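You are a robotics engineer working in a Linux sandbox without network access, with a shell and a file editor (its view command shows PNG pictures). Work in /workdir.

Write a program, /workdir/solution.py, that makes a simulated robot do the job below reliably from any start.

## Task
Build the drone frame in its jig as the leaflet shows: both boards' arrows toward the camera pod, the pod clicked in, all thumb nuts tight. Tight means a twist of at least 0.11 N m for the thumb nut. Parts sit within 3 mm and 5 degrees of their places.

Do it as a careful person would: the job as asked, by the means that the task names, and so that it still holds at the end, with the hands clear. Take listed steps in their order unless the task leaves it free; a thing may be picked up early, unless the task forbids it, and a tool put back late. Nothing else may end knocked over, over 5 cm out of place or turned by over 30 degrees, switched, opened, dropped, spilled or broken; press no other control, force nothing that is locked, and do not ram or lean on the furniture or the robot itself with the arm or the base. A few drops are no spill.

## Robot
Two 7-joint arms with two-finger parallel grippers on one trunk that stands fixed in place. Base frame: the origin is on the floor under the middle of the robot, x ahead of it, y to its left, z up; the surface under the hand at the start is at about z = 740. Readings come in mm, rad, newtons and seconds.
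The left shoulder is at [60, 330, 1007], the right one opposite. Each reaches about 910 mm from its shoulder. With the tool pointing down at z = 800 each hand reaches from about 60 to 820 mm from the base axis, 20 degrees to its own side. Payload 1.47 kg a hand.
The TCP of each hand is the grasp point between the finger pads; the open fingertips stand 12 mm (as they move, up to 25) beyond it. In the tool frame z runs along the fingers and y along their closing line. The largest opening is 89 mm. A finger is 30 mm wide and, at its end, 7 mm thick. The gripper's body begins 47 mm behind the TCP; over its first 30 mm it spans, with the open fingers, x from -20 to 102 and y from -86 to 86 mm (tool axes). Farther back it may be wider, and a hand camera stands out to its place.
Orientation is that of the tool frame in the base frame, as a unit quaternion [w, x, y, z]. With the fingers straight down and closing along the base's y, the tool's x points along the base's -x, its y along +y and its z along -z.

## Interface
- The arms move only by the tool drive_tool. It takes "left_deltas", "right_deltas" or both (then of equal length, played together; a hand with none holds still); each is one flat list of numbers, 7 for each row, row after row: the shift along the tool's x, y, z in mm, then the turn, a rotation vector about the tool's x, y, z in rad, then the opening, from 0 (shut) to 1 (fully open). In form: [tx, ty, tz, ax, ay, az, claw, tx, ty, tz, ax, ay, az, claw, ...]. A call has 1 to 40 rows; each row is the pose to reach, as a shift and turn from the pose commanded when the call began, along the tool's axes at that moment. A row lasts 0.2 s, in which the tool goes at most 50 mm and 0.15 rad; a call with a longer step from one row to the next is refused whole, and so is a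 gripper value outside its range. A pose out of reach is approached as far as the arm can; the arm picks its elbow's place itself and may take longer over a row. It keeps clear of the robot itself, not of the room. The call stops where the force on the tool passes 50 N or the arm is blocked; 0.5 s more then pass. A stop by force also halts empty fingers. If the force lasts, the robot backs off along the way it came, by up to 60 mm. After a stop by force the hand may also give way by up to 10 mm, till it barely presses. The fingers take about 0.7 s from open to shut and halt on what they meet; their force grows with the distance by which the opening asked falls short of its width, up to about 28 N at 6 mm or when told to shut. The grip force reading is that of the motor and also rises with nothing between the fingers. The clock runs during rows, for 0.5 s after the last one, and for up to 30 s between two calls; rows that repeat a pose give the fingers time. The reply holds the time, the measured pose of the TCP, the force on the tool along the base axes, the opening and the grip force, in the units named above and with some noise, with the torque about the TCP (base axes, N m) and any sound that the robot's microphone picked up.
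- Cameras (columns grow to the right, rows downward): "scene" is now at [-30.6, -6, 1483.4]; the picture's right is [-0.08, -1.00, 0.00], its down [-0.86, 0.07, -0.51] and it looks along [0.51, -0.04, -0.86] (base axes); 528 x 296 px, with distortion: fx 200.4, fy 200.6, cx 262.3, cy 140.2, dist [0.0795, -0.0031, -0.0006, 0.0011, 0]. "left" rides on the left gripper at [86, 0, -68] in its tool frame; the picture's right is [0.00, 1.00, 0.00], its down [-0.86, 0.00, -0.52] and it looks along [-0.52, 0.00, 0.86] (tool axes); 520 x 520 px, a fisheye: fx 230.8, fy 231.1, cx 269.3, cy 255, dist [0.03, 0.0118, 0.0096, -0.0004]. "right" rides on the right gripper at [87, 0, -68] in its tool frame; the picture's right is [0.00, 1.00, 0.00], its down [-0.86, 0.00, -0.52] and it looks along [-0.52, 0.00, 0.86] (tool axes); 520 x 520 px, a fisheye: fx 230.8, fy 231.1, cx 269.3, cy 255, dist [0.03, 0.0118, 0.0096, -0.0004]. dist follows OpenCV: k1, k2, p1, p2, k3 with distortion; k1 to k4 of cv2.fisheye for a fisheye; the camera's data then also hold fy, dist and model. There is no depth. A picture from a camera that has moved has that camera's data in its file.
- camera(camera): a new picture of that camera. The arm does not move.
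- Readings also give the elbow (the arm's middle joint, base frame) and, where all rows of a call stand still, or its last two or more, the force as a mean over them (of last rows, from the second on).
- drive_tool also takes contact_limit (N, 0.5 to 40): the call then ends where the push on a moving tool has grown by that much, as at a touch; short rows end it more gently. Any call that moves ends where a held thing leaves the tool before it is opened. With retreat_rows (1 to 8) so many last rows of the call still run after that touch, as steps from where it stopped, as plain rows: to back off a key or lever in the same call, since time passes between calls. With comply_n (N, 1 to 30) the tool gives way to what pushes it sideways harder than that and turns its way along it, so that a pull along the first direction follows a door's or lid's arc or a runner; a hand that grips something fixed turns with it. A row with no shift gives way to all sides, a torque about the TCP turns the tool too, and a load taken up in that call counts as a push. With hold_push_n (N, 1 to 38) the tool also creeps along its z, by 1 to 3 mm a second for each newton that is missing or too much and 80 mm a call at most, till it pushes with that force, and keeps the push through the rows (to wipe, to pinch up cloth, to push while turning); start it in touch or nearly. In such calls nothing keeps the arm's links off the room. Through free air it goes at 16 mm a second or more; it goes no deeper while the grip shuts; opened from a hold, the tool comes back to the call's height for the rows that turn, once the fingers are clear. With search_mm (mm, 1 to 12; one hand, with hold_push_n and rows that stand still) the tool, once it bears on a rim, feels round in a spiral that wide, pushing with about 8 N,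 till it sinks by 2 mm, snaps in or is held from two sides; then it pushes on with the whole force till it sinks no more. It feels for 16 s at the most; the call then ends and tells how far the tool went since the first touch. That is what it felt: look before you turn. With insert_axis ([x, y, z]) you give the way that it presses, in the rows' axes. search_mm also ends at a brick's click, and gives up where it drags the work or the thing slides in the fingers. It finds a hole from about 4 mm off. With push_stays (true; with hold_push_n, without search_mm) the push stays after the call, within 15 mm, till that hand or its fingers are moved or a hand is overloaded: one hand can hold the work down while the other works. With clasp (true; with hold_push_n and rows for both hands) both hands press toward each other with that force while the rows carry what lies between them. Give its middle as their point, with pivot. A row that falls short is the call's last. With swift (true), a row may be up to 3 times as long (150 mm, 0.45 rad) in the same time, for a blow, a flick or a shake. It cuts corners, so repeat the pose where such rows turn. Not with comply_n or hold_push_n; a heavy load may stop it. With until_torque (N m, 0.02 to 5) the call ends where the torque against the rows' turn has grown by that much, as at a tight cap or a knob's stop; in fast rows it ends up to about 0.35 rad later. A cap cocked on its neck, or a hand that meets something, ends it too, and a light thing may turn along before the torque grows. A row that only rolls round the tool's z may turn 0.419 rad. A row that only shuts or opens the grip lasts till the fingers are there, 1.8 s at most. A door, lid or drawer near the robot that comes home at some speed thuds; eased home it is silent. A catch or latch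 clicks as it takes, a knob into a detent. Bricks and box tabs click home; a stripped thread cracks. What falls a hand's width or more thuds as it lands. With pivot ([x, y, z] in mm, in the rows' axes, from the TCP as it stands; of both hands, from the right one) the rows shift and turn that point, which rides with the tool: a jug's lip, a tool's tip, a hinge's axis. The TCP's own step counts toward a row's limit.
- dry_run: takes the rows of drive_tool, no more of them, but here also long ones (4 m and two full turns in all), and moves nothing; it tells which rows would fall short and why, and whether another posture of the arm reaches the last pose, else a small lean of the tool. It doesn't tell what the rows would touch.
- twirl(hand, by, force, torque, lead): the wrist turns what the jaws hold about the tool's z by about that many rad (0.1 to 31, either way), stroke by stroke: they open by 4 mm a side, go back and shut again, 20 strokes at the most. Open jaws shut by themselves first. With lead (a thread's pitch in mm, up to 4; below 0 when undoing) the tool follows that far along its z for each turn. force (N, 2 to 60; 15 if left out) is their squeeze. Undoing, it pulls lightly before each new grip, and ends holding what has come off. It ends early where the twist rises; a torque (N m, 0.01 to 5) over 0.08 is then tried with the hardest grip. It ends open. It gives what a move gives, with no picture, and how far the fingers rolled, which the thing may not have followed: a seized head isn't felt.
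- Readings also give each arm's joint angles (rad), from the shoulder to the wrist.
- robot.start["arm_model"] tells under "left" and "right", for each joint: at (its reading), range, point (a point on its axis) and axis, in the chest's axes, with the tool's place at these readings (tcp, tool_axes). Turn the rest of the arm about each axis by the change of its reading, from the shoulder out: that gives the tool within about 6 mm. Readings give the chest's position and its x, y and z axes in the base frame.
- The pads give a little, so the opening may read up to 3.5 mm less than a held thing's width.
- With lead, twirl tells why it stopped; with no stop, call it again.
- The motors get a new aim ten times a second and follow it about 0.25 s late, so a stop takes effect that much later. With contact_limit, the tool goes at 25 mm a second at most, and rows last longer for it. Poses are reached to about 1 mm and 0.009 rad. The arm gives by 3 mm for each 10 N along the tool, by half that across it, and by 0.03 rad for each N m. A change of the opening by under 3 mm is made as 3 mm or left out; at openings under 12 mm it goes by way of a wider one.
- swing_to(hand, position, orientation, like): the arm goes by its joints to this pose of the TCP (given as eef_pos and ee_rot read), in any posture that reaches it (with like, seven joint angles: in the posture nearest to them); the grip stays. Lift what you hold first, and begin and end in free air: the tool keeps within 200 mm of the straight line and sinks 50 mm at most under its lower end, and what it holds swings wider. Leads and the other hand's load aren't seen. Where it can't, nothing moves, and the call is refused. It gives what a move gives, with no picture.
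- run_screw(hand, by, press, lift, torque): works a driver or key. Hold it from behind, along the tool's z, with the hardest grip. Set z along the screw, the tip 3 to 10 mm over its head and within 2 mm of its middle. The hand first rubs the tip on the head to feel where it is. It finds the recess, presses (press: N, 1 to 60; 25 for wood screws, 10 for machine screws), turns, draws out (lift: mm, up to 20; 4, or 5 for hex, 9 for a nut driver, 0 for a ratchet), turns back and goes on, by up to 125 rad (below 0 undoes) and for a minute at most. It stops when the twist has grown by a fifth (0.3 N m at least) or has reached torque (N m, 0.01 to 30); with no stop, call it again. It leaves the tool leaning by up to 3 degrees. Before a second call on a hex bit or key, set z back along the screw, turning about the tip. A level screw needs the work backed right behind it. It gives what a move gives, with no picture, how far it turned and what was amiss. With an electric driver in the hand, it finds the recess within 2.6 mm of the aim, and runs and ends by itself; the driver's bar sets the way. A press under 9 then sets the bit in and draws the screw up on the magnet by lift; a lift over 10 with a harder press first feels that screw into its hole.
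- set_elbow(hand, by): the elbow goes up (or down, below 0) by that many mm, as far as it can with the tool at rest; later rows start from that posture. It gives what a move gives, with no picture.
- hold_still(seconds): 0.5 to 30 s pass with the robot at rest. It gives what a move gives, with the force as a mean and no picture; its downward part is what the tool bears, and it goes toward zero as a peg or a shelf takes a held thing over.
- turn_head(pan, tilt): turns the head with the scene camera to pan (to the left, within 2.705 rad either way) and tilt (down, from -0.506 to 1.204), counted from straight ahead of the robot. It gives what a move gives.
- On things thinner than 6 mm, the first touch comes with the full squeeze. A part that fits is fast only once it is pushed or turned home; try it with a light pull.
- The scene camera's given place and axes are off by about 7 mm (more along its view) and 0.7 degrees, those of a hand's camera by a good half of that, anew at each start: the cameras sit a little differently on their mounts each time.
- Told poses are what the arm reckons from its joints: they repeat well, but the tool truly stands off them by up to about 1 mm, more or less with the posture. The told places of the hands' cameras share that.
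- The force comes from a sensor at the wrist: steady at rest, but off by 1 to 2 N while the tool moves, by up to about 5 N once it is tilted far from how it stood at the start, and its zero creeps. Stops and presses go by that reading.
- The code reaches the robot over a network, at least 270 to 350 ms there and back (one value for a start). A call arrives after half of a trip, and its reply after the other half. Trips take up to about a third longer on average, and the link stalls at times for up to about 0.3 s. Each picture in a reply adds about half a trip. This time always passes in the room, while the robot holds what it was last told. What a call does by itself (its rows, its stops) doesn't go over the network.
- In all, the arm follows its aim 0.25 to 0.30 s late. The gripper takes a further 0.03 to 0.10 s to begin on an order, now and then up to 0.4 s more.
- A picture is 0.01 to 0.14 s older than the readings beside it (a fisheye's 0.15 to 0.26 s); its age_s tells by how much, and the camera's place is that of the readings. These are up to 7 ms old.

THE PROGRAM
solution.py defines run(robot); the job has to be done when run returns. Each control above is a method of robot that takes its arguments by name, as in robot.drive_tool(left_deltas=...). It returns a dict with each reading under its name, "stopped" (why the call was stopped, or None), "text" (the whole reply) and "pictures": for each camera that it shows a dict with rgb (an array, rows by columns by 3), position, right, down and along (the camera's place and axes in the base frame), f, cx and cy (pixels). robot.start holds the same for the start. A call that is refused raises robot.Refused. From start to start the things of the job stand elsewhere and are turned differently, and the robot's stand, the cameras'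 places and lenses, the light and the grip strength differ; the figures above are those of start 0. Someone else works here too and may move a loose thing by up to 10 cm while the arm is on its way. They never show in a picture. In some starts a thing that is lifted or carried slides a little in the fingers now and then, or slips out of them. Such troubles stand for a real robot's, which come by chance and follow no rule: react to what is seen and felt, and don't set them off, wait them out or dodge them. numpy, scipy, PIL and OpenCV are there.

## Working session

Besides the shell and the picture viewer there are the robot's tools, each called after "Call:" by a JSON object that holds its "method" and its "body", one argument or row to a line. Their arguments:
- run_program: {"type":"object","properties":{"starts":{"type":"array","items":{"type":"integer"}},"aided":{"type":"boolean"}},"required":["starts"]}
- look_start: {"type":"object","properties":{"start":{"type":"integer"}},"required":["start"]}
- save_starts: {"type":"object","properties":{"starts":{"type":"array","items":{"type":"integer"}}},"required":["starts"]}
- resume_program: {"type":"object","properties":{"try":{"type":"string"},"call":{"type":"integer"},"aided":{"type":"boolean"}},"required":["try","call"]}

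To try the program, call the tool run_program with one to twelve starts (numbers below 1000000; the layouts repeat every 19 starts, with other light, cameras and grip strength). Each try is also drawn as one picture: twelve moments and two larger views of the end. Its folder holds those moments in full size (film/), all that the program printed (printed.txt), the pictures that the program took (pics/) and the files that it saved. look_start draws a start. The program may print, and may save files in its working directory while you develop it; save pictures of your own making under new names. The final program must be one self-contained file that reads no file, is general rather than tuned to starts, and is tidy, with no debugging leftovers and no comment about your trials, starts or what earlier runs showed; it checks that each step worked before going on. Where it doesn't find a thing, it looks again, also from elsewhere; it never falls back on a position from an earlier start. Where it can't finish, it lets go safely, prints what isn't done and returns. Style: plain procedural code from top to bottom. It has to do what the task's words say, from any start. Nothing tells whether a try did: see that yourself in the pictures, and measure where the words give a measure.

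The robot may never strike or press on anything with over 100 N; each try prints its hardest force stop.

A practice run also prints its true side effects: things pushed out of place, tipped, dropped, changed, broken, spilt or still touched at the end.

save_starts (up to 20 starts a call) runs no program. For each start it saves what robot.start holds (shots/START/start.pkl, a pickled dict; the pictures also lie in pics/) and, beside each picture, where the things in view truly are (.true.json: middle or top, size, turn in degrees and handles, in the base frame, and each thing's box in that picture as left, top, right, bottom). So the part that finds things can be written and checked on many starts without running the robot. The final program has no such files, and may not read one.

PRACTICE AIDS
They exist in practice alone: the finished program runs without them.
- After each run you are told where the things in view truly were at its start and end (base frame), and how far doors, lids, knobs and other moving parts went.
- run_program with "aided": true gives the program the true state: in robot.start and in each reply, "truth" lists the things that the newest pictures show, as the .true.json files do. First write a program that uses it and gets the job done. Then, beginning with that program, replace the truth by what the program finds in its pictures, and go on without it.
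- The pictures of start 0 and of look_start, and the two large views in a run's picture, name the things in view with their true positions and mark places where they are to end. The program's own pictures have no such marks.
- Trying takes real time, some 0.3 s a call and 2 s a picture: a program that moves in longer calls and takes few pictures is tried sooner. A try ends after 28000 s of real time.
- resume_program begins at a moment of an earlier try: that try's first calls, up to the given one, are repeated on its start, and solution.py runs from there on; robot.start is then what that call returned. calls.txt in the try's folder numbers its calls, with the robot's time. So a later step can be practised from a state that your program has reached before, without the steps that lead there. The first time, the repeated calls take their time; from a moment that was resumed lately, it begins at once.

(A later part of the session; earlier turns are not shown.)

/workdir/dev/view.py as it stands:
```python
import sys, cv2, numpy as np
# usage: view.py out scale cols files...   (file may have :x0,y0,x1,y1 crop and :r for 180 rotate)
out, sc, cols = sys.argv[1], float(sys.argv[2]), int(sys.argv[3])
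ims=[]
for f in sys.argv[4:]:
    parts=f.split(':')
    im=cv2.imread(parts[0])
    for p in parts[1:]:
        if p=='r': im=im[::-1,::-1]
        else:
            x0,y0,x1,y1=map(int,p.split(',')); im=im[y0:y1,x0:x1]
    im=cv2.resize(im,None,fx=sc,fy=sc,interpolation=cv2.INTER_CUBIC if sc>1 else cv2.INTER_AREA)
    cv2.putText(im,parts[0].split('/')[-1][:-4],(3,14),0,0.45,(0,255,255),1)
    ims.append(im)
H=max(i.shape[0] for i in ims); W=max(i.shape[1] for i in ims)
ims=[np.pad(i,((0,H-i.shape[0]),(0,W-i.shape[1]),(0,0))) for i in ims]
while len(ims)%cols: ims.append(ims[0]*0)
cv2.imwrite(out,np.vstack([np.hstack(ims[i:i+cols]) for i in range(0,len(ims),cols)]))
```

Call:
{"method": "run_program", "body": {
  "starts": [10,8,5,15]
}}

```text
start 10: the program ran to its end; ended at 77 s after 51 calls; force stops 0; side effects: none; picture: runs/014_start10/film.png
truly, at the start (base frame, mm): motor arm middle [805.0, 447.0, 759.0], turned 79.0 degrees; motor arm middle [685.0, 431.0, 772.0], turned 5.0 degrees; motor arm middle [691.0, 373.0, 772.0], turned 5.0 degrees; motor arm middle [774.0, 313.0, 772.0], turned -159.0 degrees; middle plate middle [553.0, 319.0, 755.0], turned -85.0 degrees; top plate middle [543.0, 435.0, 756.0], turned -85.0 degrees; speed controller middle [518.0, -110.0, 757.0], turned -90.0 degrees; flight controller middle [518.0, -192.0, 757.0], turned -90.0 degrees; spacer middle [753.0, -200.0, 754.0], turned -147.0 degrees; spacer middle [771.0, -104.0, 754.0], turned -8.0 degrees; spacer middle [667.0, -215.0, 759.0], turned -68.0 degrees; spacer middle [756.0, -62.0, 754.0], turned 73.0 degrees; thumb nut middle [520.0, -281.0, 745.0], turned 82.0 degrees; thumb nut middle [607.0, -143.0, 751.0], turned 93.0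 degrees; thumb nut middle [450.0, -42.0, 745.0], turned -87.0 degrees; thumb nut middle [614.0, -91.0, 751.0], turned 137.0 degrees
truly, at the end (base frame, mm): motor arm middle [805.0, 447.0, 759.0], turned 79.0 degrees; motor arm middle [685.0, 431.0, 772.0], turned 5.0 degrees; motor arm middle [691.0, 373.0, 772.0], turned 5.0 degrees; motor arm middle [774.0, 313.0, 772.0], turned -159.0 degrees; middle plate middle [553.0, 319.0, 755.0], turned -85.0 degrees; top plate middle [543.0, 435.0, 756.0], turned -85.0 degrees; speed controller middle [518.0, -110.0, 757.0], turned -90.0 degrees; flight controller middle [518.0, -192.0, 757.0], turned -90.0 degrees; spacer middle [753.0, -200.0, 754.0], turned -147.0 degrees; spacer middle [771.0, -104.0, 754.0], turned -8.0 degrees; spacer middle [667.0, -215.0, 759.0], turned -68.0 degrees; spacer middle [756.0, -62.0, 754.0], turned 73.0 degrees; thumb nut middle [520.0, -281.0, 745.0], turned 82.0 degrees; thumb nut middle [607.0, -143.0, 751.0], turned 93.0 degrees; thumb nut middle [450.0, -42.0, 745.0], turned -87.0 degrees; thumb nut middle [614.0, -91.0, 751.0], turned 137.0 degrees
[0 0s] rough (620.0 92.7 753.0 | 90.0 t0.0)
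[16 24s] calibrate right [-0.67  4.79 -0.04] [-3.01  5.52  1.43] (629.9 100.0 752.1 | 90.0 t0.0) 1.0 514
[41 63s] calibrate left [ 1.05  5.42 -3.67] [-3.03  0.57 -1.7 ] (629.3 100.5 752.4 | 90.2 t0.0) 1.0 573
real 86 s, began 08:04:14

start 8: the program ran to its end; ended at 88 s after 55 calls; force stops 0; side effects: none; picture: runs/014_start8/film.png
truly, at the start (base frame, mm): motor arm middle [548.0, 418.0, 772.0], turned -2.0 degrees; motor arm middle [546.0, 360.0, 772.0], turned -2.0 degrees; motor arm middle [696.0, 330.0, 759.0], turned -108.0 degrees; motor arm middle [542.0, 245.0, 772.0], turned -2.0 degrees; middle plate middle [401.0, 267.0, 755.0], turned -92.0 degrees; top plate middle [405.0, 383.0, 756.0], turned -92.0 degrees; speed controller middle [418.0, -160.0, 757.0], turned -90.0 degrees; flight controller middle [418.0, -242.0, 757.0], turned -90.0 degrees; spacer middle [651.0, -244.0, 754.0], turned -158.0 degrees; spacer middle [659.0, -203.0, 754.0], turned -25.0 degrees; spacer middle [613.0, -224.0, 759.0], turned -5.0 degrees; spacer middle [656.0, -132.0, 754.0], turned 32.0 degrees; thumb nut middle [493.0, -187.0, 751.0], turned -15.0 degrees; thumb nut middle [504.0, -149.0, 751.0], turned 48.0 degrees; thumb nut middle [407.0, -95.0, 745.0], turned -92.0 degrees; thumb nut middle [556.0, -239.0, 751.0], turned 65.0 degrees
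truly, at the end (base frame, mm): motor arm middle [548.0, 418.0, 772.0], turned -2.0 degrees; motor arm middle [546.0, 360.0, 772.0], turned -2.0 degrees; motor arm middle [696.0, 330.0, 759.0], turned -108.0 degrees; motor arm middle [542.0, 245.0, 772.0], turned -2.0 degrees; middle plate middle [401.0, 267.0, 755.0], turned -92.0 degrees; top plate middle [405.0, 383.0, 756.0], turned -92.0 degrees; speed controller middle [418.0, -160.0, 757.0], turned -90.0 degrees; flight controller middle [418.0, -242.0, 757.0], turned -90.0 degrees; spacer middle [651.0, -244.0, 754.0], turned -158.0 degrees; spacer middle [659.0, -203.0, 754.0], turned -25.0 degrees; spacer middle [613.0, -224.0, 759.0], turned -5.0 degrees; spacer middle [656.0, -132.0, 754.0], turned 32.0 degrees; thumb nut middle [493.0, -187.0, 751.0], turned -15.0 degrees; thumb nut middle [407.0, -95.0, 745.0], turned -92.0 degrees; thumb nut middle [556.0, -239.0, 751.0], turned 65.0 degrees; camera pod middle [487.0, -250.0, 766.0], turned 63.0 degrees
[4 6s] rough (528.5 42.8 753.0 | 90.2 t0.0)
[20 34s] calibrate right [-0.5  -3.44  2.49] [-2.23 -5.38 -8.38] (530.4 50.3 752.4 | 89.9 t0.0) 0.99 593
[45 72s] calibrate left [ 6.03 -0.36  2.2 ] [-3.23  2.49 -0.06] (530.5 50.4 752.7 | 90.1 t0.0) 1.0 605
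real 97 s, began 08:04:14

start 5: the program ran to its end; ended at 82 s after 51 calls; force stops 0; side effects: none; picture: runs/014_start5/film.png
truly, at the start (base frame, mm): motor arm middle [659.0, 322.0, 772.0], turned 0.0 degrees; motor arm middle [659.0, 264.0, 772.0], turned 0.0 degrees; motor arm middle [659.0, 206.0, 772.0], turned 0.0 degrees; motor arm middle [772.0, 112.0, 767.0], turned 27.0 degrees; middle plate middle [518.0, 165.0, 755.0], turned -90.0 degrees; top plate middle [518.0, 282.0, 756.0], turned -90.0 degrees; speed controller middle [524.0, -248.0, 757.0], turned -88.0 degrees; flight controller middle [526.0, -330.0, 757.0], turned -88.0 degrees; spacer middle [681.0, -230.0, 759.0], turned -74.0 degrees; spacer middle [684.0, -330.0, 759.0], turned -110.0 degrees; spacer middle [802.0, -355.0, 754.0], turned -83.0 degrees; thumb nut middle [590.0, -431.0, 745.0], turned -61.0 degrees; thumb nut middle [570.0, -216.0, 751.0], turned -136.0 degrees; thumb nut middle [522.0, -432.0, 745.0], turned 154.0 degrees; thumb nut middle [705.0, -435.0, 745.0], turned -93.0 degrees; camera pod middle [605.0, -335.0, 766.0], turned 82.0 degrees
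truly, at the end (base frame, mm): motor arm middle [659.0, 322.0, 772.0], turned 0.0 degrees; motor arm middle [659.0, 264.0, 772.0], turned 0.0 degrees; motor arm middle [659.0, 206.0, 772.0], turned 0.0 degrees; motor arm middle [772.0, 112.0, 767.0], turned 27.0 degrees; middle plate middle [518.0, 165.0, 755.0], turned -90.0 degrees; top plate middle [518.0, 282.0, 756.0], turned -90.0 degrees; speed controller middle [524.0, -248.0, 757.0], turned -88.0 degrees; flight controller middle [526.0, -330.0, 757.0], turned -88.0 degrees; spacer middle [681.0, -230.0, 759.0], turned -74.0 degrees; spacer middle [684.0, -330.0, 759.0], turned -110.0 degrees; spacer middle [832.0, -217.0, 754.0], turned 164.0 degrees; spacer middle [802.0, -355.0, 754.0], turned -83.0 degrees; thumb nut middle [590.0, -431.0, 745.0], turned -61.0 degrees; thumb nut middle [570.0, -216.0, 751.0], turned -136.0 degrees; thumb nut middle [522.0, -432.0, 745.0], turned 154.0 degrees; thumb nut middle [705.0, -435.0, 745.0], turned -93.0 degrees
[0 0s] rough (626.0 -49.2 753.0 | 90.7 t0.0)
[16 27s] calibrate right [-2.67 -0.06 -1.66] [4.19 1.62 7.03] (629.5 -49.4 752.2 | 90.2 t0.0) 1.0 611
[41 66s] calibrate left [-0.37  2.57 11.53] [-0.2   2.24 -1.16] (629.9 -49.4 752.0 | 90.1 t0.0) 1.0 545
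real 88 s, began 08:04:14

start 15: the program ran to its end; ended at 85 s after 51 calls; force stops 0; side effects: none; picture: runs/014_start15/film.png
truly, at the start (base frame, mm): motor arm middle [689.0, 270.0, 772.0], turned 170.0 degrees; motor arm middle [610.0, 214.0, 772.0], turned 0.0 degrees; motor arm middle [712.0, 21.0, 768.0], turned 6.0 degrees; motor arm middle [709.0, 147.0, 769.0], turned 162.0 degrees; middle plate middle [468.0, 115.0, 755.0], turned -90.0 degrees; top plate middle [468.0, 232.0, 756.0], turned -90.0 degrees; speed controller middle [445.0, -314.0, 757.0], turned -78.0 degrees; flight controller middle [462.0, -394.0, 757.0], turned -78.0 degrees; spacer middle [688.0, -309.0, 754.0], turned 158.0 degrees; spacer middle [701.0, -406.0, 754.0], turned 24.0 degrees; spacer middle [702.0, -259.0, 754.0], turned 115.0 degrees; spacer middle [770.0, -453.0, 754.0], turned 66.0 degrees; thumb nut middle [398.0, -240.0, 745.0], turned -60.0 degrees; thumb nut middle [530.0, -378.0, 751.0], turned 54.0 degrees; thumb nut middle [496.0, -265.0, 751.0], turned 96.0 degrees; thumb nut middle [473.0, -486.0, 745.0], turned 169.0 degrees
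truly, at the end (base frame, mm): motor arm middle [689.0, 270.0, 772.0], turned 170.0 degrees; motor arm middle [610.0, 214.0, 772.0], turned 0.0 degrees; motor arm middle [712.0, 21.0, 768.0], turned 6.0 degrees; motor arm middle [709.0, 147.0, 769.0], turned 162.0 degrees; middle plate middle [468.0, 115.0, 755.0], turned -90.0 degrees; top plate middle [468.0, 232.0, 756.0], turned -90.0 degrees; speed controller middle [445.0, -314.0, 757.0], turned -78.0 degrees; flight controller middle [462.0, -394.0, 757.0], turned -78.0 degrees; spacer middle [688.0, -309.0, 754.0], turned 158.0 degrees; spacer middle [701.0, -406.0, 754.0], turned 24.0 degrees; spacer middle [702.0, -259.0, 754.0], turned 115.0 degrees; spacer middle [770.0, -453.0, 754.0], turned 66.0 degrees; thumb nut middle [398.0, -240.0, 745.0], turned -60.0 degrees; thumb nut middle [530.0, -378.0, 751.0], turned 54.0 degrees; thumb nut middle [496.0, -265.0, 751.0], turned 96.0 degrees; thumb nut middle [473.0, -486.0, 745.0], turned 169.0 degrees
[0 0s] rough (579.0 -102.2 753.0 | 90.1 t0.0)
[16 28s] calibrate right [ 2.68 -0.01 -5.  ] [1.67 2.4  3.04] (580.4 -100.1 752.4 | 90.1 t0.0) 0.97 610
[41 69s] calibrate left [1.51 0.02 2.72] [-0.93  3.73 -3.78] (581.0 -100.0 752.9 | 90.3 t0.0) 0.94 555
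real 91 s, began 08:04:14
```

```bash
cd /workdir; ls runs; tail -n 5 runs/01[4-7]*/printed.txt
```

```text
002_start1
003_start0
004_start0
005_start0
006_start0
007_start0
008_start0
009_start0
010_start0
011_start0
012_start0
013_start0
014_start10
014_start15
014_start5
014_start8
==> runs/014_start10/printed.txt <==
[0 0s] rough (620.0 92.7 753.0 | 90.0 t0.0)
[16 24s] calibrate right [-0.67  4.79 -0.04] [-3.01  5.52  1.43] (629.9 100.0 752.1 | 90.0 t0.0) 1.0 514
[41 63s] calibrate left [ 1.05  5.42 -3.67] [-3.03  0.57 -1.7 ] (629.3 100.5 752.4 | 90.2 t0.0) 1.0 573
real 86 s, began 08:04:14

==> runs/014_start15/printed.txt <==
[0 0s] rough (579.0 -102.2 753.0 | 90.1 t0.0)
[16 28s] calibrate right [ 2.68 -0.01 -5.  ] [1.67 2.4  3.04] (580.4 -100.1 752.4 | 90.1 t0.0) 0.97 610
[41 69s] calibrate left [1.51 0.02 2.72] [-0.93  3.73 -3.78] (581.0 -100.0 752.9 | 90.3 t0.0) 0.94 555
real 91 s, began 08:04:14

==> runs/014_start5/printed.txt <==
[0 0s] rough (626.0 -49.2 753.0 | 90.7 t0.0)
[16 27s] calibrate right [-2.67 -0.06 -1.66] [4.19 1.62 7.03] (629.5 -49.4 752.2 | 90.2 t0.0) 1.0 611
[41 66s] calibrate left [-0.37  2.57 11.53] [-0.2   2.24 -1.16] (629.9 -49.4 752.0 | 90.1 t0.0) 1.0 545
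real 88 s, began 08:04:14

==> runs/014_start8/printed.txt <==
[4 6s] rough (528.5 42.8 753.0 | 90.2 t0.0)
[20 34s] calibrate right [-0.5  -3.44  2.49] [-2.23 -5.38 -8.38] (530.4 50.3 752.4 | 89.9 t0.0) 0.99 593
[45 72s] calibrate left [ 6.03 -0.36  2.2 ] [-3.23  2.49 -0.06] (530.5 50.4 752.7 | 90.1 t0.0) 1.0 605
real 97 s, began 08:04:14
```

```bash
cd /workdir; python3 dev/view.py tmp/a.png 0.75 4 $(ls runs/014_start5/pics/*.png | grep -v 000_)
```

```text
(no output)
```

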